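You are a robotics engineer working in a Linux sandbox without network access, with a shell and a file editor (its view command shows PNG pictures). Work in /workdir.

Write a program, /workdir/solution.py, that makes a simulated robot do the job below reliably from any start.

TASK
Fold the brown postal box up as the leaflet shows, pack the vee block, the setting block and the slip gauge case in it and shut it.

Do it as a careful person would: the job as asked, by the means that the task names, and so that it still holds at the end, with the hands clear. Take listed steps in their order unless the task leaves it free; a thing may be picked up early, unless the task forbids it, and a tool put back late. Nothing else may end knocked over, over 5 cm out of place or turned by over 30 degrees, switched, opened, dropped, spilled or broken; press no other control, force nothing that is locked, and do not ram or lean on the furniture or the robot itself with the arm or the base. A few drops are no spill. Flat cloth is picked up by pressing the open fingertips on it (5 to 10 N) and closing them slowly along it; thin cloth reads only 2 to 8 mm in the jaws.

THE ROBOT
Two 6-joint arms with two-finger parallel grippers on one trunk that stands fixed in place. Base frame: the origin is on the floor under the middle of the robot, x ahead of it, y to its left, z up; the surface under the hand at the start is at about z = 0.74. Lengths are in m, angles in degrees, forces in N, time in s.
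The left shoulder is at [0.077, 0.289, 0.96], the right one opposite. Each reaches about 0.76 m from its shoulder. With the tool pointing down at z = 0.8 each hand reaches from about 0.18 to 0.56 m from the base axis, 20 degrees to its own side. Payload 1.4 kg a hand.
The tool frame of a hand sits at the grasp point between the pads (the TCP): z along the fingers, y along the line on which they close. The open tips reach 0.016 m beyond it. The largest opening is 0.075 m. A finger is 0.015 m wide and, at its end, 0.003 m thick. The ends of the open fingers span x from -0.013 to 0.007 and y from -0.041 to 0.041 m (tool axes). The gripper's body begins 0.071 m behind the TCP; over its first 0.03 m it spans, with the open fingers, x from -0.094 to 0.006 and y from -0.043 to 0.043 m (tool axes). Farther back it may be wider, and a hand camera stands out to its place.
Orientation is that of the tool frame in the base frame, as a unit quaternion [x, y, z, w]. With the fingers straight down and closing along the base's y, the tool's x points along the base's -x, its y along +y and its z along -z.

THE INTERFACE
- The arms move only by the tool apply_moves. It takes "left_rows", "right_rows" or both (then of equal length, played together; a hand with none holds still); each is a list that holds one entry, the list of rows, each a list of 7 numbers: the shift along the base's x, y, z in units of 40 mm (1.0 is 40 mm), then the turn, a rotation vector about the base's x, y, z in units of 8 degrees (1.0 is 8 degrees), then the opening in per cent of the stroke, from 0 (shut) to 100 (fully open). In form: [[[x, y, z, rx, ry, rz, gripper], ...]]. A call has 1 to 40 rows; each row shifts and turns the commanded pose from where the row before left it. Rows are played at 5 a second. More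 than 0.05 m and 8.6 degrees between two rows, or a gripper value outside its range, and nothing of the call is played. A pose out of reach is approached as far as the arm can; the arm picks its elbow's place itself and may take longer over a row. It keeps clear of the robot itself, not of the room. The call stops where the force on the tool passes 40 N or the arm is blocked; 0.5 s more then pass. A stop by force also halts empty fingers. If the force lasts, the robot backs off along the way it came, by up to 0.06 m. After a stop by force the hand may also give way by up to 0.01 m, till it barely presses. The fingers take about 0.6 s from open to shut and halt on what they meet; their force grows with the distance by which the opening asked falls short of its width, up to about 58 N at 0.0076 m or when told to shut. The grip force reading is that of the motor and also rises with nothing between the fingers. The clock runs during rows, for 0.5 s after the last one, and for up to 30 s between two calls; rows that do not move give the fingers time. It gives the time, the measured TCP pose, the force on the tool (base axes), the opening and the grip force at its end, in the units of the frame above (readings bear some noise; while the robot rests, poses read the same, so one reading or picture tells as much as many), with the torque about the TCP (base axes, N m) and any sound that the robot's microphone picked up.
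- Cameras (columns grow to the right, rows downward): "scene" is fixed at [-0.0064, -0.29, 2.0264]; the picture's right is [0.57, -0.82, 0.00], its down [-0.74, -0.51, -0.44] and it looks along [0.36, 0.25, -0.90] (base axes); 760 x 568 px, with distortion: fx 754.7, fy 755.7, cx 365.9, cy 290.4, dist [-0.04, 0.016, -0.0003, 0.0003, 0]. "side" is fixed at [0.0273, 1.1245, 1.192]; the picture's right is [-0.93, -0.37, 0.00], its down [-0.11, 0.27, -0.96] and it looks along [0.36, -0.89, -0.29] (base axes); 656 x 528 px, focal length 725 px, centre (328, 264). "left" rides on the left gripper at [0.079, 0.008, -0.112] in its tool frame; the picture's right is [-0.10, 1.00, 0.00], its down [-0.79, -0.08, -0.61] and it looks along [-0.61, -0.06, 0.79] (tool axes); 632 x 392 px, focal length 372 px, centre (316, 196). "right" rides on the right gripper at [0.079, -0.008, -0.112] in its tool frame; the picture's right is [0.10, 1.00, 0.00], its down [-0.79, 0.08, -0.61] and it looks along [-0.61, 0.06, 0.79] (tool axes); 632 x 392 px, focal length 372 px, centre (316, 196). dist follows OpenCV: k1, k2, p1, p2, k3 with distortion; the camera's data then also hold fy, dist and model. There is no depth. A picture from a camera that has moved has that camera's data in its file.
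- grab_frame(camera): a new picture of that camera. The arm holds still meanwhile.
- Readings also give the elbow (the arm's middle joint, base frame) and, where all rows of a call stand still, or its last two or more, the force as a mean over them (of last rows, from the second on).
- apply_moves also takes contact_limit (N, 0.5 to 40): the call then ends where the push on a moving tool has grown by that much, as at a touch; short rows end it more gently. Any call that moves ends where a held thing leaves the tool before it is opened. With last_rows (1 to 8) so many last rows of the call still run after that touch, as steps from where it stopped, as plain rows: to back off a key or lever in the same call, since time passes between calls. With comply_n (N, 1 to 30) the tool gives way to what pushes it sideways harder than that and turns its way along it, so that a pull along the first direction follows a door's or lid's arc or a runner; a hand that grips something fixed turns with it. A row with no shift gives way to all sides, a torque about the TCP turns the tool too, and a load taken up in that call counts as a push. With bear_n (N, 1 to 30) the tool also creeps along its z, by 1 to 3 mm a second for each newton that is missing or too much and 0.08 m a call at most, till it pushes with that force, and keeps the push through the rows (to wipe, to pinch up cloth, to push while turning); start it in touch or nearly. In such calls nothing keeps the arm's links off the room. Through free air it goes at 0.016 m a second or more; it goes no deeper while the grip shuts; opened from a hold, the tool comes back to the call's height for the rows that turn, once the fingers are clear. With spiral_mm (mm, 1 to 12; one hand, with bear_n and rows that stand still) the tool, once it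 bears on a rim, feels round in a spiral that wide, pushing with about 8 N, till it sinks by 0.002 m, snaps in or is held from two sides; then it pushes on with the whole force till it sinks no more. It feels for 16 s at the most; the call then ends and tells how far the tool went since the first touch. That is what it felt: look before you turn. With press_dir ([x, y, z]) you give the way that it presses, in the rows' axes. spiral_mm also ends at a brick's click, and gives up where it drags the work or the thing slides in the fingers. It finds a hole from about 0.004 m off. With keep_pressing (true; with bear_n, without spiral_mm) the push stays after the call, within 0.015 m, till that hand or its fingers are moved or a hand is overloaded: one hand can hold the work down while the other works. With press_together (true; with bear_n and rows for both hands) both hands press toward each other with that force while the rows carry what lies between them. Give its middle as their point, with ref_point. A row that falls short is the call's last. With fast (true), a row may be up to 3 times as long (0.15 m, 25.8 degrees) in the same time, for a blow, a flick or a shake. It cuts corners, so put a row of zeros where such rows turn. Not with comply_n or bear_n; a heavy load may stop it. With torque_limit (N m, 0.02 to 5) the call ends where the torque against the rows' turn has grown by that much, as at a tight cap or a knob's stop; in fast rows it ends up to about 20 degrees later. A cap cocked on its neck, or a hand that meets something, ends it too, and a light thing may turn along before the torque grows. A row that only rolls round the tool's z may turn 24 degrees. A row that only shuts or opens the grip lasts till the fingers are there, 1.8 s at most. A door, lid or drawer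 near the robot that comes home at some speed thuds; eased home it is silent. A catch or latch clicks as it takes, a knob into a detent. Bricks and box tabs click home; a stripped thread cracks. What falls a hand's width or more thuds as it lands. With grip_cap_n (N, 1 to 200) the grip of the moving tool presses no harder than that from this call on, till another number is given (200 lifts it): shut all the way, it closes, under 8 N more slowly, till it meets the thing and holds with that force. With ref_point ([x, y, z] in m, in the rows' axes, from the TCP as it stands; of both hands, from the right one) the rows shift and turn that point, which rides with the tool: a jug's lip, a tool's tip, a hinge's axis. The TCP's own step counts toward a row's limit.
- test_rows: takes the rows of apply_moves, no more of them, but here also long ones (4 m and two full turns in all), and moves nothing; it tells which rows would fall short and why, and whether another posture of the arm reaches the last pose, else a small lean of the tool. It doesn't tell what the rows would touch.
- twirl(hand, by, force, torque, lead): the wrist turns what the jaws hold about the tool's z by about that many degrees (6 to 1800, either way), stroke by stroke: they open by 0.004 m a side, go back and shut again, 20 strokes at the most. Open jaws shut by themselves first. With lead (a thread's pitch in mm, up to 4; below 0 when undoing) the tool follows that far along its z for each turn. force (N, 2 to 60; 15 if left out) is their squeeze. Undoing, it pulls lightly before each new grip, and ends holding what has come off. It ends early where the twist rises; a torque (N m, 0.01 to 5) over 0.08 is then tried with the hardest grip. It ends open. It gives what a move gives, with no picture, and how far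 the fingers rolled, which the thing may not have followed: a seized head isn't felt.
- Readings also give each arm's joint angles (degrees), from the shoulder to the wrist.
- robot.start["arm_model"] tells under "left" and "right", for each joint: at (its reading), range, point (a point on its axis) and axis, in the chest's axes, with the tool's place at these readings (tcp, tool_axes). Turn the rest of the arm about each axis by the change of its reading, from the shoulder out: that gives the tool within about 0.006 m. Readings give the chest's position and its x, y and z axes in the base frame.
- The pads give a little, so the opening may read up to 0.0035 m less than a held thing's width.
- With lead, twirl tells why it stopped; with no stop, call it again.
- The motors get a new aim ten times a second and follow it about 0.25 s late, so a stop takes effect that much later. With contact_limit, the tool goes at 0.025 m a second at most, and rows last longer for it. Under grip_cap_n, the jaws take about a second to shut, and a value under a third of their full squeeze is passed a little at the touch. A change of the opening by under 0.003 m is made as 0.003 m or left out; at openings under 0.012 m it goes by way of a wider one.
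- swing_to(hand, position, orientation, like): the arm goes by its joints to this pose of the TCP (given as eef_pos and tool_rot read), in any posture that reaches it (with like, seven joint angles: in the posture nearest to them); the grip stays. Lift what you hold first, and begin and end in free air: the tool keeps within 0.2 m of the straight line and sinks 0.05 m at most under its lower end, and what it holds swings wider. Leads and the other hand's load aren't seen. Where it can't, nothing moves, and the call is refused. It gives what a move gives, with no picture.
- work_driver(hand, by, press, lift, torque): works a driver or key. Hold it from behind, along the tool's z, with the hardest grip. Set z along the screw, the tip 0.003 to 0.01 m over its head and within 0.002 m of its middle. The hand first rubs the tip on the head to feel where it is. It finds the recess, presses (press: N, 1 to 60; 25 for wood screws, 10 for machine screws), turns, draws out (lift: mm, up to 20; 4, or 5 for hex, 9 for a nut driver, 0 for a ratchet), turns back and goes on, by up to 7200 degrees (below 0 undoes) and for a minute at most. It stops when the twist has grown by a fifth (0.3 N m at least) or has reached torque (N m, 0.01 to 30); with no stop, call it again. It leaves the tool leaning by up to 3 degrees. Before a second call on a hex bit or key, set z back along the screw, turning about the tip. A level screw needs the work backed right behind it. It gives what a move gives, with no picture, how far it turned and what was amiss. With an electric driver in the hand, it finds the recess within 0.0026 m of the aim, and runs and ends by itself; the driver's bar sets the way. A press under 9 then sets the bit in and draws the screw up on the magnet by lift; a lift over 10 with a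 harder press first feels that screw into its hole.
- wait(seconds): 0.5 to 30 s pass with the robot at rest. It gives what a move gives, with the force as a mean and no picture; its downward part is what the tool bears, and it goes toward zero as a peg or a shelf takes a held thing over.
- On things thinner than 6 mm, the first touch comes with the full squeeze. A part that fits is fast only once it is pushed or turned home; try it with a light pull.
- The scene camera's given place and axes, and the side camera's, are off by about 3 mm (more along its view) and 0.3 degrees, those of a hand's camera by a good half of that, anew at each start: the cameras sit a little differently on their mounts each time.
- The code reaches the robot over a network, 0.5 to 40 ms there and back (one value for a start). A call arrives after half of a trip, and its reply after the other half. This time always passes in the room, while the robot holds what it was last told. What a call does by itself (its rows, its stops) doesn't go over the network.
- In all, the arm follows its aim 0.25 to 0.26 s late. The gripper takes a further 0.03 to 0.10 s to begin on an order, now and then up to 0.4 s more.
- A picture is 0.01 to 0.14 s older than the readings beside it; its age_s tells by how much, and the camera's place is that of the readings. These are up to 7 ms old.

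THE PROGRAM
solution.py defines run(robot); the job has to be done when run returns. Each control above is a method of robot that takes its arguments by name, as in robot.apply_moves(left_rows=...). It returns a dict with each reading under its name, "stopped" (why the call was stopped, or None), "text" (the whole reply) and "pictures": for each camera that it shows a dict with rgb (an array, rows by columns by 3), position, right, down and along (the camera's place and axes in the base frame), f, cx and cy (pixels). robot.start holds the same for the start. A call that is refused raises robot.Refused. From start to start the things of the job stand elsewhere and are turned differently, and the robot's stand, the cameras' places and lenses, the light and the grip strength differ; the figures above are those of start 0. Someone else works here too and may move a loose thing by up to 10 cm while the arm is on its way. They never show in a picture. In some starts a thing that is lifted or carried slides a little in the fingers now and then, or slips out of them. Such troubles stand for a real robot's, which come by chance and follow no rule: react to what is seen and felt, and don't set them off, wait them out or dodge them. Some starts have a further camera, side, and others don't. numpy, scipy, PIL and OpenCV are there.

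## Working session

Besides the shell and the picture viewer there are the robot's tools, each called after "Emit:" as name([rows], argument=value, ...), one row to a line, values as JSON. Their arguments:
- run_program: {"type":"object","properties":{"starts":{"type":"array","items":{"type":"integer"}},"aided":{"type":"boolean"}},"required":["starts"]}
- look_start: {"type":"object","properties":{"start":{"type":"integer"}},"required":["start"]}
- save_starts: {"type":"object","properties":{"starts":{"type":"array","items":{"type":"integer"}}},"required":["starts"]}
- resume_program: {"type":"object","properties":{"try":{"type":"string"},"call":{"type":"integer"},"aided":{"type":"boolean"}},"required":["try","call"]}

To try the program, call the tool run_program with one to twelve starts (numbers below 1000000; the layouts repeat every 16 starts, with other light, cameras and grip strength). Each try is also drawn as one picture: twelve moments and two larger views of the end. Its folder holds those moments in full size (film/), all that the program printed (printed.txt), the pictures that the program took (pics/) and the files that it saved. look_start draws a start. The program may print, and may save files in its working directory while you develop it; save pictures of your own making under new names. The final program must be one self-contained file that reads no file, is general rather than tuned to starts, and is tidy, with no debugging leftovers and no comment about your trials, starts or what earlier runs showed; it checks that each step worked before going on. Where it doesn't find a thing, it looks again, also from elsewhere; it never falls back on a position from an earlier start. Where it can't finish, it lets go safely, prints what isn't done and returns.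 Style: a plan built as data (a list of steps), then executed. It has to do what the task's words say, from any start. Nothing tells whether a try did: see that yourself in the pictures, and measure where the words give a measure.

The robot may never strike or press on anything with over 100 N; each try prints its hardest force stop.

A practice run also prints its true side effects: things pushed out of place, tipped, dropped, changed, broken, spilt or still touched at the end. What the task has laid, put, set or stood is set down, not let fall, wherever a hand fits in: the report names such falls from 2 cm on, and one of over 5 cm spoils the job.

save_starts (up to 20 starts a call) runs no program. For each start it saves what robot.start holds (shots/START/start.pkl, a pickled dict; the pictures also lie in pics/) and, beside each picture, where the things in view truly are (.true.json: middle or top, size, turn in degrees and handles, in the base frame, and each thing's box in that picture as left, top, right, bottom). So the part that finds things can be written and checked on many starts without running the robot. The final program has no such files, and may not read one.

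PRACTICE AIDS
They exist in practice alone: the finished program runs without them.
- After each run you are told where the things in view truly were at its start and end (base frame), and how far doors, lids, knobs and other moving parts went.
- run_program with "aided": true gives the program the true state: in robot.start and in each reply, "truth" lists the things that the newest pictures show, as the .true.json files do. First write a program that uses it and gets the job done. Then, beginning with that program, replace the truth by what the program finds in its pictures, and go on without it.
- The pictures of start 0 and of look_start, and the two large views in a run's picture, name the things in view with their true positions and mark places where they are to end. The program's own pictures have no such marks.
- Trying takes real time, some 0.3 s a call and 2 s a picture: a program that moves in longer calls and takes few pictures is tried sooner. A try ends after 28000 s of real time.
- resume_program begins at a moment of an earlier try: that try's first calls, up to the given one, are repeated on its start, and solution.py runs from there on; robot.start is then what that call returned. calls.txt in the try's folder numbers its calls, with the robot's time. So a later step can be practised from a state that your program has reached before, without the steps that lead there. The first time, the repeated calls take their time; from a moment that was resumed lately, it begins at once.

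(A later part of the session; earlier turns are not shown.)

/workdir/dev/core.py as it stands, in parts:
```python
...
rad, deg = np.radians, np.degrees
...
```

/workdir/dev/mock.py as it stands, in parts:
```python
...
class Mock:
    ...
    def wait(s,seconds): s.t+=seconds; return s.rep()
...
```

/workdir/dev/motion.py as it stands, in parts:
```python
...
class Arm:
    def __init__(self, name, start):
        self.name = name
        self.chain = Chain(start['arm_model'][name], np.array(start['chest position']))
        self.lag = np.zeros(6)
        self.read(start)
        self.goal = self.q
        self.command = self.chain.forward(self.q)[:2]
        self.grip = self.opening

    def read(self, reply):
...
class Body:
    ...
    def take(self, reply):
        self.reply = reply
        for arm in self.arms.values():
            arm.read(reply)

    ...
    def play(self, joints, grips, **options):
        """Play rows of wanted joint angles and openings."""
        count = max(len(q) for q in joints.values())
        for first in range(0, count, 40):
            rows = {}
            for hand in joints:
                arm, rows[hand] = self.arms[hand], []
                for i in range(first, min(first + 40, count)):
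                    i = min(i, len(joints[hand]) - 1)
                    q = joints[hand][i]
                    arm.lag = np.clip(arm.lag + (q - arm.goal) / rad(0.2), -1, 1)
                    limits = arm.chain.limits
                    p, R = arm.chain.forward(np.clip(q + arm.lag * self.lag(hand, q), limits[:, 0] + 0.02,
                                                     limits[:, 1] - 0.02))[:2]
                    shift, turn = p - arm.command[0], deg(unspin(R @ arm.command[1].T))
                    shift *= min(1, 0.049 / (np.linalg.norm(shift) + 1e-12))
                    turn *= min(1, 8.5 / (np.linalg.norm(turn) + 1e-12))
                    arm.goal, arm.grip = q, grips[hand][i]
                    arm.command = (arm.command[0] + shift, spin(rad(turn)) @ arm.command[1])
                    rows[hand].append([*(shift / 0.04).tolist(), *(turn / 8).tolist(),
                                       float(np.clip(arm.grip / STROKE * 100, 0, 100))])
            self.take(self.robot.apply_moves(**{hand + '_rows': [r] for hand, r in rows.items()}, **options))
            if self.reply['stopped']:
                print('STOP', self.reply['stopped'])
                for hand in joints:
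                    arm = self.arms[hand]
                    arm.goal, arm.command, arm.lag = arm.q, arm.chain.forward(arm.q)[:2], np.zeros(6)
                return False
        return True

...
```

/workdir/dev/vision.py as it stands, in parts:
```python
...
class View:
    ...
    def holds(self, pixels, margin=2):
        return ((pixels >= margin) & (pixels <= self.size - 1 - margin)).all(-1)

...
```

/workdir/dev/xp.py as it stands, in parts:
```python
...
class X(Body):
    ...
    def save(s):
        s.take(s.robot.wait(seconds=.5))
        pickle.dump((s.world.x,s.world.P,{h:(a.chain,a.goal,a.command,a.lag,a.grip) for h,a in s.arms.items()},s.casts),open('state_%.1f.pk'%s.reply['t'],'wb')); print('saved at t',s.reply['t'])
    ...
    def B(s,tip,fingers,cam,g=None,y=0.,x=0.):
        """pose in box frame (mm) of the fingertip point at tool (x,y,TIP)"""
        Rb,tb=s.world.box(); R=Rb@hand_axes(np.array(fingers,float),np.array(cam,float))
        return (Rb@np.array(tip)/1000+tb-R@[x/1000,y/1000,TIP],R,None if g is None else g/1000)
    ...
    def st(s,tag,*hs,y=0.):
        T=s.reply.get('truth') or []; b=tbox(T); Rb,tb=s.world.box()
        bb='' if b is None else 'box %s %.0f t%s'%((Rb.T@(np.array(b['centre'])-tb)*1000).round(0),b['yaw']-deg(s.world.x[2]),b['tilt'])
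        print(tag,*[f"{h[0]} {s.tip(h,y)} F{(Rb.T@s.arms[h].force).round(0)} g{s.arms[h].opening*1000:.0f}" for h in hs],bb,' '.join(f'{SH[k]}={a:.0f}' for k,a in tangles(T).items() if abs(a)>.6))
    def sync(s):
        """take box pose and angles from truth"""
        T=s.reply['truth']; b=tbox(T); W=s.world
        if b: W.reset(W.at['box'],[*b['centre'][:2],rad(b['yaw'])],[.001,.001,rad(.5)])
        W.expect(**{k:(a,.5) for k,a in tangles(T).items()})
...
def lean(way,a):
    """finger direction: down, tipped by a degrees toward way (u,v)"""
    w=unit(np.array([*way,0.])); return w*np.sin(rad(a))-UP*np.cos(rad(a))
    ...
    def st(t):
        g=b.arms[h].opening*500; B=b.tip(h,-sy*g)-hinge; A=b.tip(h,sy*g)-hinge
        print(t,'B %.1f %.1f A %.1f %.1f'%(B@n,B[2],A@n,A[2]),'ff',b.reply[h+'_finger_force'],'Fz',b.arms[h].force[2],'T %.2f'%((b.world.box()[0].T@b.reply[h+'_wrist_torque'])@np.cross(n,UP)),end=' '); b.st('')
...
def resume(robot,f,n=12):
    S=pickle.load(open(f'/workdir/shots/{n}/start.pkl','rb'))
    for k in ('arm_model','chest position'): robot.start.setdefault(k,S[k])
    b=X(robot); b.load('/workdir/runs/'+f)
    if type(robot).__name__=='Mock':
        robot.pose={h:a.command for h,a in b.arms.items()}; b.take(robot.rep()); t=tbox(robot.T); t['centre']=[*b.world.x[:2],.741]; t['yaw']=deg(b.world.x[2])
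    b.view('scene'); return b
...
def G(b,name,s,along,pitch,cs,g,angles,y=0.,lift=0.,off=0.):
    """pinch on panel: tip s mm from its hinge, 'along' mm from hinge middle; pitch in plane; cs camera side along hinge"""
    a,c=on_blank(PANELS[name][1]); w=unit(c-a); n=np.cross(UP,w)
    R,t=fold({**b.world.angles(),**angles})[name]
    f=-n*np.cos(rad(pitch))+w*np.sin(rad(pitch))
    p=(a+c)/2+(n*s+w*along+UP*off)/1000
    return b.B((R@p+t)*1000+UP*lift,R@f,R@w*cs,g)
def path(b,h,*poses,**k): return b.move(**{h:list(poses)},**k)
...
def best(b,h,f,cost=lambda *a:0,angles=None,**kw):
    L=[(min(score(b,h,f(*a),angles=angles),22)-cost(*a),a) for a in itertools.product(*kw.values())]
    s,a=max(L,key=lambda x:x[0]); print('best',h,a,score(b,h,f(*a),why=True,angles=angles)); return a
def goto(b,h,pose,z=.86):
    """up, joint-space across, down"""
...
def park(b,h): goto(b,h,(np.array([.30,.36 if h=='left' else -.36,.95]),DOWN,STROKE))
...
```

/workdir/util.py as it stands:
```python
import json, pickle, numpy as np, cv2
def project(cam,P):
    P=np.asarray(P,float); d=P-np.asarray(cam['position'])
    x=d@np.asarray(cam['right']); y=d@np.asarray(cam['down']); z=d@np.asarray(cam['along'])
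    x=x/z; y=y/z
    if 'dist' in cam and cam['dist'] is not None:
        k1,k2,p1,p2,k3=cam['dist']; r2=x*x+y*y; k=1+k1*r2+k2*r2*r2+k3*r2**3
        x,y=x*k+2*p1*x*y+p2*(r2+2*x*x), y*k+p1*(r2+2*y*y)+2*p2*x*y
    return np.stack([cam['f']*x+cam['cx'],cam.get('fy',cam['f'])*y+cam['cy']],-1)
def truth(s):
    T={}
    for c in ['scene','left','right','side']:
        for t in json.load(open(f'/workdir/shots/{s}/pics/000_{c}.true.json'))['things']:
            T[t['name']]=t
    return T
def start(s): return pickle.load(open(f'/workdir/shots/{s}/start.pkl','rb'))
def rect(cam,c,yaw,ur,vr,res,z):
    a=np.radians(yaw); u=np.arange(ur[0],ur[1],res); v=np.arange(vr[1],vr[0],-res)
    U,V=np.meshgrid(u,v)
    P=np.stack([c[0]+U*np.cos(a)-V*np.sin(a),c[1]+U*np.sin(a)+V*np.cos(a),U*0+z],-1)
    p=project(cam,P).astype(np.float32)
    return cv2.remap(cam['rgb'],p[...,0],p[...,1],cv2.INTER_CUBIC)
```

```bash
cd /workdir && python3 - <<'E'
s=open('dev/motion.py').read()
s=s.replace("        self.lag = np.zeros(6)\n        self.read","        self.lag, self.bias = np.zeros(6), np.zeros(6)\n        self.read")
s=s.replace("np.clip(q + arm.lag","np.clip(q + arm.bias + arm.lag")
open('dev/motion.py','w').write(s)
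E
cat >> dev/xp.py <<'E'
def firm(b,h,poses,gain=.8,log=None,**k):
    """follow poses one call each, with integral action"""
    A=b.arms[h]
    for i,x in enumerate(poses):
        path(b,h,x,**k)
        if log: b.st(f'{log}{i} b{deg(A.bias+A.goal-A.q).round(0)}',h)
        LOG.append((h,A.q,A.goal,A.bias,A.lag,A.force,b.reply[h+'_wrist_torque'])); pickle.dump(LOG,open('firm.pk','wb'))
        A.bias=np.clip(A.bias+gain*(A.goal-A.q),-rad(12),rad(12))
LOG=[]
def relax(b,h): b.arms[h].bias=np.zeros(6)
E
tail -1 runs/020_start15/calls.txt
cat > solution.py <<'E'
import sys; sys.path.insert(0,'/workdir/dev')
from xp import *
def run(robot):
    b=resume(robot,'020_start15/state_247.9.pk',15)
    T=lambda a,l,z=0:b.B((-81.5-29*np.cos(rad(a))-4*np.sin(rad(a)),20,1.5+29*np.sin(rad(a))-1.5*np.cos(rad(a))+z),lean((1,0),l),(0,-1,0),0)
    for top,z in ((120,0),(140,0),(160,0),(172,-15)):
        firm(b,'left',[T(a,35-a/7) for a in [*range(70,top,15),top,top]])
        if z: path(b,'left',T(top,35-top/7,z),rest=3)
        b.st(f'push{top} {deg(b.arms["left"].bias)}','left'); relax(b,'left')
        path(b,'left',*[T(a,35-a/7) for a in range(top,44,-15)],rest=2); b.st('back','left')
    b.take(robot.wait(seconds=20)); b.st('20s'); b.sync(); b.save()
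E
python3 dev/mock.py 15
```

```text
87 247.9 s wait

mock ok 53.19999999999998 38
```

Emit:
resume_program(try="020_start15", call=87, aided=true)

```text
start 15: the program ran to its end; ended at 304 s after 38 calls; force stops 0; side effects: post box is still touched; picture: runs/021_start15/film.png
truly, at the start (base frame, m): brown postal box middle [0.428, 0.008, 0.741], turned -45.0 degrees; vee block middle [0.608, -0.138, 0.752], turned -61.0 degrees; brown postal box inside top [0.429, 0.009, 0.743], turned -45.0 degrees; setting block middle [0.703, -0.279, 0.75], turned 60.0 degrees; slip gauge case middle [0.664, -0.053, 0.751], turned 60.0 degrees; brown postal box left side middle [0.357, 0.08, 0.741], turned to 0.0 degrees (shut 90.0, open 0.0); brown postal box left front ear middle [0.292, 0.015, 0.741], turned to 0.0 degrees (shut 90.0, open 0.0); brown postal box inner wall middle [0.332, -0.087, 0.741], turned to -0.0 degrees (shut 90.0, open 0.0); brown postal box right front ear middle [0.434, -0.128, 0.741], turned to 0.0 degrees (shut 90.0, open 0.0); brown postal box left back ear middle [0.422, 0.143, 0.741], turned to 0.0 degrees (shut 90.0, open 0.0); brown postal box wall top middle [0.348, -0.071, 0.741], turned to -0.0 degrees (shut 90.0, open 0.0); brown postal box front wall middle [0.364, -0.056, 0.741], turned to -0.0 degrees (shut 90.0, open 0.0); brown postal box back wall middle [0.493, 0.072, 0.741], turned to -0.0 degrees (shut 90.0, open 0.0); brown postal box right side middle [0.499, -0.063, 0.741], turned to 0.0 degrees (shut 90.0, open 0.0); brown postal box left lid wing middle [0.491, 0.199, 0.741], turned to 0.0 degrees (shut 90.0, open 0.0); brown postal box lid middle [0.554, 0.132, 0.741], turned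 to -0.0 degrees (shut 90.0, open 0.0)
truly, at the end (base frame, m): brown postal box middle [0.397, 0.052, 0.742], turned -43.0 degrees; vee block middle [0.608, -0.138, 0.752], turned -61.0 degrees; brown postal box inside top [0.398, 0.053, 0.743], turned -43.0 degrees; setting block middle [0.703, -0.279, 0.75], turned 60.0 degrees; slip gauge case middle [0.664, -0.053, 0.751], turned 60.0 degrees; brown postal box left side middle [0.331, 0.115, 0.758], turned to 59.8 degrees (shut 90.0, open 0.0); brown postal box right side middle [0.47, -0.018, 0.742], turned to 1.4 degrees (shut 90.0, open 0.0); brown postal box right front ear middle [0.407, -0.084, 0.742], turned to 1.0 degrees (shut 90.0, open 0.0); brown postal box left back ear middle [0.393, 0.18, 0.758], turned to -0.0 degrees (shut 90.0, open 0.0); brown postal box front wall middle [0.335, -0.014, 0.741], turned to -0.0 degrees (shut 90.0, open 0.0); brown postal box left front ear middle [0.268, 0.048, 0.758], turned to -0.0 degrees (shut 90.0, open 0.0); brown postal box wall top middle [0.319, -0.03, 0.742], turned to 0.5 degrees (shut 90.0, open 0.0); brown postal box right back ear middle [0.532, 0.048, 0.742], turned to 0.6 degrees (shut 90.0, open 0.0); brown postal box inner wall middle [0.304, -0.046, 0.742], turned to -0.1 degrees (shut 90.0, open 0.0); brown postal box back wall middle [0.46, 0.118, 0.742], turned to 0.0 degrees (shut 90.0, open 0.0); brown postal box left lid wing middle [0.454, 0.244, 0.742], turned to 0.1 degrees (shut 90.0, open 0.0)
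truly, parts that move: brown postal box left side turns from 90 (shut) to 0 (open) degrees: 0 at the start, 0 to 104.1 on the way, 59.8 at the end; brown postal box left front ear turns from 90 (shut) to 0 (open) degrees: 0 at the start, 0 to 0 on the way, -0 at the end; brown postal box inner wall turns from 90 (shut) to 0 (open) degrees: -0 at the start, -0.1 to -0 on the way, -0.1 at the end; brown postal box right front ear turns from 90 (shut) to 0 (open) degrees: 0 at the start, 0 to 1 on the way, 1 at the end; brown postal box left back ear turns from 90 (shut) to 0 (open) degrees: 0 at the start, 0 to 0 on the way, -0 at the end; brown postal box wall top turns from 90 (shut) to 0 (open) degrees: -0 at the start, -0 to 0.5 on the way, 0.5 at the end; brown postal box front wall turns from 90 (shut) to 0 (open) degrees: -0 at the start, -2.3 to -0 on the way, -0 at the end; brown postal box back wall turns from 90 (shut) to 0 (open) degrees: -0 at the start, -0 to 0.3 on the way, 0 at the end
TEXT left joints allow a turn about the tool's z of: [200.0, -50.0]
push120 [-0.  -0.3 -1.  -5.2 -1.4  0.3] l [-80.1  17.9  24.2] F[-8. -1.  3.] g0 box [1. 1. 1.] 0 t0 s-=88 s+=1 fe+=1
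back l [-107.9   18.4   18.9] F[-0. -0.  3.] g0 box [1. 1. 2.] 0 t0 s-=59 s+=1 fe+=1
push140 [ 0.3 -0.5 -1.1 -8.7 -1.3  1.2] l [-74.5  16.7  18.7] F[-10.   0.   4.] g0 box [0. 1. 1.] 0 t0 s-=104 s+=1 fe+=1
back l [-104.8   18.4   22.8] F[ 1. -0.  2.] g0 box [0. 1. 2.] 0 t0 s-=60 s+=1 fe+=1
push160 [  0.6  -0.7  -2.4 -12.   -2.1   2.2] l [-76.9  15.9   7.2] F[-15.  -2.   7.] g0 box [1. 2. 1.] 0 t0 s-=94 s+=1 fe+=1
back l [-103.1   18.5   24.4] F[ 2.  1. -3.] g0 box [1. 2. 2.] 0 t0 s-=60 s+=1 fe+=1
push172 [  0.9   0.9  -2.5 -12.   -1.8   2.8] l [-73.4  15.3   1.7] F[-16.   2.  25.] g0 box [4. 3. 2.] -1 t0 s-=97 s+=1 fe+=1
back l [-104.7   19.    22.5] F[ 2.  0. -1.] g0 box [4. 3. 2.] -1 t0 s-=60 s+=1 fe+=1
20s box [4. 3. 2.] -1 t0 s-=60 s+=1 fe+=1
saved at t 304.1
```

```bash
cd /workdir
tail -1 runs/021_start15/calls.txt
cat > solution.py <<'E'
import sys; sys.path.insert(0,'/workdir/dev')
from xp import *
def run(robot):
    b=resume(robot,'021_start15/state_304.1.pk',15)
    park(b,'left'); h='right'
    al,pi,cs=best(b,h,lambda al,pi,cs:[G(b,'side-',16,al,pi,cs,3,{'side-':a}) for a in (60,100,150)],lambda al,pi,cs:abs(pi)*.1,al=(-30,0,30),pi=range(-40,41,10),cs=(-1,1))
    S=lambda a,g,off=0,lift=0:G(b,'side-',16,al,pi,cs,g,{'side-':a},off=off,lift=lift)
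    goto(b,h,S(70,40,0,45)); path(b,h,S(70,30,0,0),rest=1); path(b,h,S(70,0),rest=3); b.st('grip',h); now=70
    for top in (120,135,150,150,155):
        path(b,h,*[S(x,0) for x in np.linspace(now,top,9)],turn=6,rest=2); b.st(f'{top} T{b.reply["right_wrist_torque"]}',h)
        now=top-50
        path(b,h,*[S(x,0) for x in np.linspace(top,now,7)],turn=7)
        path(b,h,S(now,25),rest=3); b.st('open',h); b.sync()
        path(b,h,S(now,25));path(b,h,S(now,0),rest=3)
    path(b,h,S(now,25),rest=3);b.take(robot.wait(seconds=20)); b.st('20s'); b.sync(); b.save()
E
python3 dev/mock.py 15
```

```text
125 304.1 s wait
best right (0, 10, -1) {'joint': 11, 'table': 9, 'chest': 23, 'arm': 35, 'box': 11}
mock ok 84.90000000000002 33
```

Emit:
resume_program(try="021_start15", call=125, aided=true)

```text
start 15: the program crashed; ended at 361 s after 25 calls; force stops 0; side effects: post box left side is still touched; picture: runs/022_start15/film.png
truly, at the start (base frame, m): brown postal box middle [0.428, 0.008, 0.741], turned -45.0 degrees; vee block middle [0.608, -0.138, 0.752], turned -61.0 degrees; brown postal box inside top [0.429, 0.009, 0.743], turned -45.0 degrees; setting block middle [0.703, -0.279, 0.75], turned 60.0 degrees; slip gauge case middle [0.664, -0.053, 0.751], turned 60.0 degrees; brown postal box left side middle [0.357, 0.08, 0.741], turned to 0.0 degrees (shut 90.0, open 0.0); brown postal box left front ear middle [0.292, 0.015, 0.741], turned to 0.0 degrees (shut 90.0, open 0.0); brown postal box inner wall middle [0.332, -0.087, 0.741], turned to -0.0 degrees (shut 90.0, open 0.0); brown postal box right front ear middle [0.434, -0.128, 0.741], turned to 0.0 degrees (shut 90.0, open 0.0); brown postal box left back ear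 middle [0.422, 0.143, 0.741], turned to 0.0 degrees (shut 90.0, open 0.0); brown postal box wall top middle [0.348, -0.071, 0.741], turned to -0.0 degrees (shut 90.0, open 0.0); brown postal box front wall middle [0.364, -0.056, 0.741], turned to -0.0 degrees (shut 90.0, open 0.0); brown postal box back wall middle [0.493, 0.072, 0.741], turned to -0.0 degrees (shut 90.0, open 0.0); brown postal box right side middle [0.499, -0.063, 0.741], turned to 0.0 degrees (shut 90.0, open 0.0); brown postal box left lid wing middle [0.491, 0.199, 0.741], turned to 0.0 degrees (shut 90.0, open 0.0); brown postal box lid middle [0.554, 0.132, 0.741], turned to -0.0 degrees (shut 90.0, open 0.0)
truly, at the end (base frame, m): brown postal box middle [0.427, 0.037, 0.743], turned -43.0 degrees; vee block middle [0.608, -0.138, 0.752], turned -61.0 degrees; brown postal box inside top [0.428, 0.038, 0.744], turned -43.0 degrees; setting block middle [0.703, -0.279, 0.75], turned 60.0 degrees; slip gauge case middle [0.664, -0.053, 0.751], turned 60.0 degrees; brown postal box left side middle [0.37, 0.09, 0.762], turned to 99.2 degrees (shut 90.0, open 0.0); brown postal box left front ear middle [0.306, 0.024, 0.762], turned to -4.1 degrees (shut 90.0, open 0.0); brown postal box left back ear middle [0.43, 0.157, 0.761], turned to -4.4 degrees (shut 90.0, open 0.0); brown postal box front wall middle [0.365, -0.03, 0.742], turned to -2.1 degrees (shut 90.0, open 0.0); brown postal box back wall middle [0.489, 0.103, 0.742], turned to -0.1 degrees (shut 90.0, open 0.0); brown postal box wall top middle [0.35, -0.046, 0.742], turned to 1.2 degrees (shut 90.0, open 0.0); brown postal box inner wall middle [0.335, -0.062, 0.742], turned to 0.6 degrees (shut 90.0, open 0.0); brown postal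 box right side middle [0.501, -0.032, 0.743], turned to 1.4 degrees (shut 90.0, open 0.0); brown postal box left lid wing middle [0.482, 0.229, 0.742], turned to 0.9 degrees (shut 90.0, open 0.0); brown postal box lid middle [0.547, 0.165, 0.742], turned to 0.0 degrees (shut 90.0, open 0.0); brown postal box right front ear middle [0.438, -0.099, 0.744], turned to 0.6 degrees (shut 90.0, open 0.0)
truly, parts that move: brown postal box left side turns from 90 (shut) to 0 (open) degrees: 0 at the start, 0 to 143.7 on the way, 99.2 at the end; brown postal box left front ear turns from 90 (shut) to 0 (open) degrees: 0 at the start, -12.7 to 0 on the way, -4.1 at the end; brown postal box inner wall turns from 90 (shut) to 0 (open) degrees: -0 at the start, -0.1 to 0.6 on the way, 0.6 at the end; brown postal box right front ear turns from 90 (shut) to 0 (open) degrees: 0 at the start, 0 to 1 on the way, 0.6 at the end; brown postal box left back ear turns from 90 (shut) to 0 (open) degrees: 0 at the start, -12.9 to 0 on the way, -4.4 at the end; brown postal box wall top turns from 90 (shut) to 0 (open) degrees: -0 at the start, -0 to 1.2 on the way, 1.2 at the end; brown postal box front wall turns from 90 (shut) to 0 (open) degrees: -0 at the start, -3.5 to 0.2 on the way, -2.1 at the end; brown postal box back wall turns from 90 (shut) to 0 (open) degrees: -0 at the start, -0.3 to 2 on the way, -0.1 at the end
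TEXT left joints allow a turn about the tool's z of: [100.0, -140.0]
best right (0, 10, -1) {'joint': 11, 'table': 9, 'chest': 23, 'arm': 36, 'box': 11}
TEXT right joints allow a turn about the tool's z of: [100.0, -140.0]
grip r [-90.2  -2.7  12.6] F[-1. -3.  2.] g2 box [-3.  0.  2.] 0 t0 s-=69 tp=1 s+=1 fe+=1
120 T[-0.25, 0.05, -0.08] r [-70.7  -3.1  12.8] F[-1. -3.  3.] g2 box [13. -2.  4.] -1 t1 s-=118 fr=-1 tp=1 s+=1 fe+=1
open r [-87.1  -2.9  14.3] F[ 3. -7.  1.] g25 box [2. 1. 2.] 0 t1 s-=65 fr=-2 tp=1 s+=1 fe+=1
135 T[-0.23, -0.05, -0.01] r [-66.6  -2.9   9.9] F[-3. -8.  2.] g2 box [14. -3.  2.] -1 t0 s-=133 fr=-1 tp=1 s+=1 fe+=1
open r [-83.5  -2.8  15.2] F[  2. -10.   2.] g25 box [ 4. -0.  2.] 0 t1 s-=72 fr=-2 tp=1 s+=1 fe+=1
150 T[-1.39, -0.68, 0.23] r [-61.9   3.2  25.8] F[-4. -7. 11.] g2 box [20.  4. 12.] -3 t7 s-=137 fe-=-6 be-=-6 bk=2 tp=1 s+=7 fe+=1
open r [-80.2   1.8  20.4] F[ 0.  2. -2.] g25 box [12.  8.  2.] 1 t1 s-=78 fe-=-1 be-=-1 fr=-3 tp=1 s+=1 w-=1
150 T[-0.69, -0.2, 0.24] r [-64.5   1.6  17.4] F[-4. -5.  7.] g2 box [14.  3.  6.] -2 t3 s-=144 fe-=-13 be-=-13 tp=1 s+=3 w-=1
open r [-79.6  -0.2  18.5] F[ 1.  2. -2.] g25 box [6. 1. 2.] 0 t1 s-=83 fe-=-4 be-=-4 fr=-2 tp=1 s+=1 w-=1
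Traceback (most recent call last):
  File "solution.py", line 10, in run
    path(b,h,*[S(x,0) for x in np.linspace(now,top,9)],turn=6,rest=2); b.st(f'{top} T{b.reply["right_wrist_torque"]}',h)
    ~~~~^^^^^^^^^^^^^^^^^^^^^^^^^^^^^^^^^^^^^^^^^^^^^^^^^^^^^^^^^^^^^
  File "/workdir/dev/xp.py", line 142, in path
    def path(b,h,*poses,**k): return b.move(**{h:list(poses)},**k)
                                     ~~~~~~^^^^^^^^^^^^^^^^^^^^^^^
  File "/workdir/dev/motion.py", line 120, in move
    raise RuntimeError(f'{hand} hand out of reach {margin.round(1)} {deg(q[margin.argmin()])}')
RuntimeError: right hand out of reach [36.7 37.  37.2 37.3 37.1 36.9 36.4 35.8 34.9 33.8 32.4 30.7 28.5 25.8 22.2 16.9 -1. ] [ 31.   96.7  13.3  79.2  23.2 -10.1]
```

```bash
cd /workdir; ls; ls dev; wc -l dev/*.py
```

```text
dev
geo.py
pics
runs
shots
solution.py
start0
util.py
v
__pycache__
bot.py
cal0.py
core.py
feas.py
fing0.py
fing1.py
fit0.py
kin.py
maps.py
mock.py
model.py
mont.py
motion.py
shape.py
vision.py
xp.py
   34 dev/bot.py
   33 dev/cal0.py
  118 dev/core.py
   34 dev/feas.py
   24 dev/fing0.py
   45 dev/fing1.py
   68 dev/fit0.py
   38 dev/kin.py
   14 dev/maps.py
   40 dev/mock.py
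  107 dev/model.py
   18 dev/mont.py
  149 dev/motion.py
   50 dev/shape.py
  275 dev/vision.py
  198 dev/xp.py
 1245 total
```

```bash
cd /workdir/dev; cat core.py model.py shape.py
```

```text
import numpy as np, cv2
from scipy.spatial.transform import Rotation
from scipy.ndimage import map_coordinates

HANDS = ('left', 'right')
TABLE_Z = 0.74
CARD = 0.003
TIP = 0.016
STROKE = 0.075
UP = np.array([0.0, 0.0, 1.0])
DOWN = np.diag([-1.0, 1.0, -1.0])
rad, deg = np.radians, np.degrees


def spin(vector):
    return Rotation.from_rotvec(np.array(vector, float)).as_matrix()


def unspin(R):
    return Rotation.from_matrix(R).as_rotvec()


def about(axis, degrees):
    return spin(np.array(axis, float) * rad(degrees))


def Rx(d): return about((1, 0, 0), d)
def Ry(d): return about((0, 1, 0), d)
def Rz(d): return about((0, 0, 1), d)


def unit(v):
    v = np.asarray(v, float)
    return v / np.maximum(np.linalg.norm(v, axis=-1, keepdims=True), 1e-12)


def wrap(a):
    return (a + np.pi) % (2 * np.pi) - np.pi


def orthonormal(R):
    u, _, vt = np.linalg.svd(R)
    return u @ vt


def cross_matrix(a):
    return np.array([[0, -a[2], a[1]], [a[2], 0, -a[0]], [-a[1], a[0], 0]])


class Chain:
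    """Kinematics of one arm."""

    def __init__(self, model, chest):
        self.used = [i for i, r in enumerate(model['range']) if r[1] > r[0]]
        self.q0 = rad(np.array(model['at'])[self.used])
        self.limits = rad(np.array(model['range'])[self.used])
        self.points = np.array(model['point'])[self.used] + chest
        self.axes = unit(np.array(model['axis'])[self.used])
        self.p0 = np.array(model['tcp']) + chest
        self.R0 = orthonormal(np.array(model['tool_axes']).T)
        self.K = np.array([cross_matrix(a) for a in self.axes])
        self.KK = self.K @ self.K
        a, b = self.axes[4], self.axes[5]
        s = np.linalg.lstsq(np.c_[a, -b], self.points[5] - self.points[4], rcond=None)[0]
        wrist = self.points[5] + s[1] * b
        self.wrist = self.R0.T @ (wrist - self.p0)
        self.foot = self.points[0] * [1, 1, 0]
        side = unit(self.axes[1] * [1, 1, 0])
        out = np.cross(side, UP)
        flat = lambda p: complex((p - self.foot) @ out, p[2])
        self.shoulder = flat(self.points[1])
        self.links = np.diff([flat(p) for p in (*self.points[1:4], wrist)])
        self.azimuth0 = np.arctan2(out[1], out[0])
        self.bend0 = np.arcsin(self.R0[:, 2] @ side)
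        along = unit(self.R0[:, 2] - side * (self.R0[:, 2] @ side))
        self.pitch0 = np.arctan2(along[2], along @ out)
        hinge = np.cross(along, side)
        self.roll0 = np.arctan2(hinge @ self.R0[:, 1], hinge @ self.R0[:, 0])
        self.signs = np.sign([self.axes[0, 2], -1, -self.axes[2] @ side, -self.axes[3] @ side,
                              self.axes[4] @ hinge, -self.axes[5] @ self.R0[:, 2]])

    def forward(self, q):
        """Tool place and axes, and each joint's point and axis, for rows of joint angles."""
        q = np.asarray(q, float)
        R = np.broadcast_to(np.eye(3), q.shape[:-1] + (3, 3))
        t = np.zeros(q.shape[:-1] + (3,))
        points, axes = [], []
        for i in range(6):
            points.append(R @ self.points[i] + t)
            axes.append(R @ self.axes[i])
            d = (q[..., i] - self.q0[i])[..., None, None]
            R = R @ (np.eye(3) + np.sin(d) * self.K[i] + (1 - np.cos(d)) * self.KK[i])
            t = points[-1] - R @ self.points[i]
        return R @ self.p0 + t, R @ self.R0, np.stack(points, -2), np.stack(axes, -2)

    def inverse(self, p, R):
        """Elbow-up joint angles for rows of poses, and how far each lies beyond the arm's length."""
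        wrist = p + R @ self.wrist
        azimuth = np.arctan2(wrist[..., 1] - self.foot[1], wrist[..., 0] - self.foot[0])
        out = np.stack([np.cos(azimuth), np.sin(azimuth), 0 * azimuth], -1)
        side = np.cross(UP, out)
        z = R[..., :, 2]
        lean = np.clip((z * side).sum(-1), -1, 1)
        along = unit(z - side * lean[..., None])
        pitch = wrap(np.arctan2(along[..., 2], (along * out).sum(-1)) - self.pitch0)
        hinge = np.cross(along, side)
        roll = np.arctan2((hinge * R[..., :, 1]).sum(-1), (hinge * R[..., :, 0]).sum(-1))
        span = (((wrist - self.foot) * out).sum(-1) + 1j * wrist[..., 2]
                - self.links[2] * np.exp(1j * pitch) - self.shoulder)
        a, b = np.abs(self.links[:2])
        d = np.clip(np.abs(span), abs(a - b) + 1e-4, a + b - 1e-6)
        upper = np.angle(span) + np.arccos((a * a + d * d - b * b) / (2 * a * d))
        fore = np.angle(span) - np.arccos((b * b + d * d - a * a) / (2 * b * d))
        upper, fore = wrap(upper - np.angle(self.links[0])), wrap(fore - np.angle(self.links[1]))
        change = np.stack([azimuth - self.azimuth0, upper, fore - upper, pitch - fore,
                           np.arcsin(lean) - self.bend0, roll - self.roll0], -1)
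        middle = self.limits.mean(1)
        return middle + wrap(self.q0 + self.signs * change - middle), np.abs(span) - d
from core import *


def mirrored(half):
    return half + [(-u, v) for u, v in half[::-1]]


def flipped(points):
    return [(-u, v) for u, v in points[::-1]]


# The blank in mm, as it lies flat: u runs across it, v towards the lid. name: (parent, crease, outline)
PANELS = {
    'base': (None, None, mirrored([(81.5, -71.5), (81.5, 71.5)])),
    'front': ('base', ((81.5, -71.5), (-81.5, -71.5)), mirrored([(81.5, -109.7), (81.5, -71.5)])),
    'top': ('front', ((79, -109.7), (-79, -109.7)), mirrored([(79, -116.4), (79, -109.7)])),
    'inner': ('top', ((79, -116.4), (-79, -116.4)),
              mirrored([(28, -152), (30, -155), (60, -155), (62, -152), (77, -152), (79, -116.4)])),
    'back': ('base', ((-81.5, 71.5), (81.5, 71.5)), mirrored([(81.5, 71.5), (81.5, 109.5)])),
    'lid': ('back', ((-77, 109.5), (77, 109.5)), mirrored([(77, 109.5), (77, 114), (77, 238), (77, 242.8)])),
    'flap': ('lid', ((-72, 242.8), (72, 242.8)), mirrored([(72, 242.8), (61, 273)])),
}
for _name, _parent, _crease, _outline in (
        ('side', 'base', [(81.5, 68.1), (81.5, -68.1)], [(81.5, -68.1), (119.7, -68.1), (119.7, 68.1), (81.5, 68.1)]),
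        ('front ear', 'side+', [(118, -68.1), (84.5, -68.1)],
         [(84.5, -68.1), (84.5, -117), (108, -117), (118, -97), (118, -68.1)]),
        ('back ear', 'side+', [(84.5, 68.1), (118, 68.1)],
         [(84.5, 68.1), (118, 68.1), (118, 96), (109, 115.3), (84.5, 115.3)]),
        ('wing', 'lid', [(77, 238), (77, 114)],
         [(77, 114), (85, 119), (95, 129), (102, 139), (107, 150), (107, 226), (77, 238)])):
    PANELS[_name + '+'] = (_parent, _crease, _outline)
    PANELS[_name + '-'] = (_parent.replace('+', '-'), flipped(_crease), flipped(_outline))
SLOTS = [[(27, -62.8), (63, -62.8), (63, -66.8), (27, -66.8)], [(-63, -62.8), (-27, -62.8), (-27, -66.8), (-63, -66.8)]]
CREASES = [name for name in PANELS if name != 'base']
NAMES = list(PANELS)


def on_blank(points):
    points = np.array(points, float) / 1000
    return np.concatenate([points, np.full(points.shape[:-1] + (1,), CARD / 2)], -1)


def fold(angles):
    """Each panel's turn and shift from the flat blank, in the box's frame."""
    placed = {'base': (np.eye(3), np.zeros(3))}
    for name in CREASES:
        parent, crease, _ = PANELS[name]
        a, b = on_blank(crease)
        turn = about(unit(b - a), angles.get(name, 0.0))
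        R, t = placed[parent]
        placed[name] = (R @ turn, R @ (a - turn @ a) + t)
    return placed


def carries(crease, name):
    while name is not None and name != crease:
        name = PANELS[name][0]
    return name is not None


def edge_samples(step=0.004):
    """Points along all edges: place, direction, panel, and the crease they lie on (0 for a cut edge)."""
    rows = []
    for i, name in enumerate(NAMES):
        loops = [PANELS[name][2]] + (SLOTS if name == 'base' else [])
        for loop in map(on_blank, loops):
            for a, b in zip(loop, np.roll(loop, -1, 0)):
                length = np.linalg.norm(b - a)
                if length < 0.0038:
                    continue
                n = max(1, round(length / step))
                for p in a + (b - a) * ((np.arange(n) + 0.5) / n)[:, None]:
                    on = 0
                    for k, other in enumerate(NAMES[1:], 1):
                        if name in (other, PANELS[other][0]):
                            c, d = on_blank(PANELS[other][1])
                            s = np.clip((p - c) @ (d - c) / ((d - c) @ (d - c)), 0, 1)
                            if np.linalg.norm(c + s * (d - c) - p) < 0.0006:
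                                on = k
                    if on in (0, i):
                        rows.append((p, (b - a) / length, i, on))
    return [np.array(column) for column in zip(*rows)]


EDGE_POINT, EDGE_WAY, EDGE_PANEL, EDGE_CREASE = edge_samples()
CARRIES = np.array([[carries(crease, name) for crease in CREASES] for name in NAMES])
HULLS = [cv2.convexHull(on_blank(PANELS[name][2])[:, :2].astype(np.float32))[:, 0].astype(float) for name in NAMES]


def inside(hull, points):
    """How far points lie inside a convex outline (below zero outside)."""
    ways = unit(np.roll(hull, -1, 0) - hull)
    d = points[..., None, :] - hull
    return (ways[:, 0] * d[..., 1] - ways[:, 1] * d[..., 0]).min(-1)


def first_panel(placed, eye, rays):
    """For rays from the eye (box frame): how many ray lengths away the first panel is, and which it is."""
    nearest, which = np.full(len(rays), np.inf), np.full(len(rays), -1)
    for i, name in enumerate(NAMES):
        R, t = placed[name]
        origin, d = R.T @ (eye - t), rays @ R
        with np.errstate(divide='ignore', invalid='ignore'):
            s = (CARD / 2 + np.sign(origin[2] - CARD / 2) * CARD / 2 - origin[2]) / d[:, 2]
            hit = (s > 0) & (s < nearest) & (inside(HULLS[i], origin[:2] + s[:, None] * d[:, :2]) > 0)
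        nearest[hit], which[hit] = s[hit], i
    return nearest, which
from vision import *

# Balls that stand for the hand, in mm: tool x, y, z and radius. A finger's y is counted out from its pad.
FINGER_BALLS = np.array([
    [4, 1.4, 14.5, 1.6], [-3.5, 1.4, 14.5, 1.6], [3, 2.5, 3, 3], [-12, 2.5, 3, 3], [2, 4, -11, 4.5], [-20, 4, -11, 4.5],
    [-1, 7, -26, 7.5], [-16, 7, -26, 7.5], [-31, 7, -28, 7.5], [-4, 13, -46, 12], [-26, 13, -46, 12],
    [-48, 11, -44, 11], [-68, 12, -51, 10], [-86, 12, -55, 10], [-6, 16, -62, 13], [-82, 16, -62, 13]]) / 1000
HAND_BALLS = np.array([
    [-44, 0, -90, 33], [-44, 0, -115, 33], [-44, 0, -140, 35], [-44, 0, -166, 40],
    [-18, 30, -72, 19], [-18, -30, -72, 19], [-70, 30, -72, 19], [-70, -30, -72, 19], [-14, 0, -72, 19],
    [-74, 0, -72, 19], [0, 0, -114, 10], [20, 0, -114, 10], [40, 0, -114, 11], [60, 0, -114, 12],
    [83, 0, -117, 24]]) / 1000
CHEST = np.array([[-0.15, -0.42, 0.75], [0.17, 0.42, 0.825]])


def arm_balls(chain, q, opening):
    """Centres and radii of balls that cover an arm, for rows of true joint angles: fingers, hand, wrist, links."""
    p, R, points, axes = chain.forward(q)
    spread = np.broadcast_to(opening, p.shape[:-1])[..., None, None] * np.array([0, 0.5, 0])
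    finger = FINGER_BALLS[:, :3] + spread
    local = np.concatenate([finger, finger * [1, -1, 1], HAND_BALLS[:, :3] + 0 * spread], -2)
    shoulder, elbow, knuckle = points[..., 1, :], points[..., 2, :], points[..., 3, :]
    wrist = p + R @ chain.wrist
    fore = knuckle - elbow
    crook = np.cross(unit(fore), axes[..., 1, :]) * 0.06
    links = [((wrist + knuckle) / 2, 0.04), (knuckle, 0.045), (wrist + unit(points[..., 4, :] - wrist) * 0.055, 0.04),
             (elbow, 0.055), (elbow + 0.2 * fore + 0.8 * crook, 0.042)]
    links += [(elbow + s * fore + (1 - s) * crook, 0.036) for s in (0.35, 0.5, 0.65, 0.8)]
    links += [(shoulder + s * (elbow - shoulder), 0.04) for s in (0.4, 0.7)]
    centres = np.concatenate([p[..., None, :] + local @ np.swapaxes(R, -1, -2), np.stack([c for c, _ in links], -2)], -2)
    return centres, np.r_[FINGER_BALLS[:, 3], FINGER_BALLS[:, 3], HAND_BALLS[:, 3], [r for _, r in links]]


FINGER_COUNT = len(FINGER_BALLS)
BALL_DEPTH = np.r_[TIP - FINGER_BALLS[:, 2], TIP - FINGER_BALLS[:, 2], np.ones(len(HAND_BALLS) + 11)]


def panel_gaps(placed, centres, names=NAMES):
    """How far points (box frame) are from the nearest of these panels."""
    gap = np.full(centres.shape[:-1], np.inf)
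    for name in names:
        R, t = placed[name]
        local = (centres - t) @ R
        gap = np.minimum(gap, np.hypot(np.maximum(-inside(HULLS[NAMES.index(name)], local[..., :2]), 0),
                                       np.maximum(np.abs(local[..., 2] - CARD / 2) - CARD / 2, 0)))
    return gap


def block_gaps(corners, points):
    return np.linalg.norm(np.maximum(np.maximum(corners[0] - points, points - corners[1]), 0), axis=-1)
```

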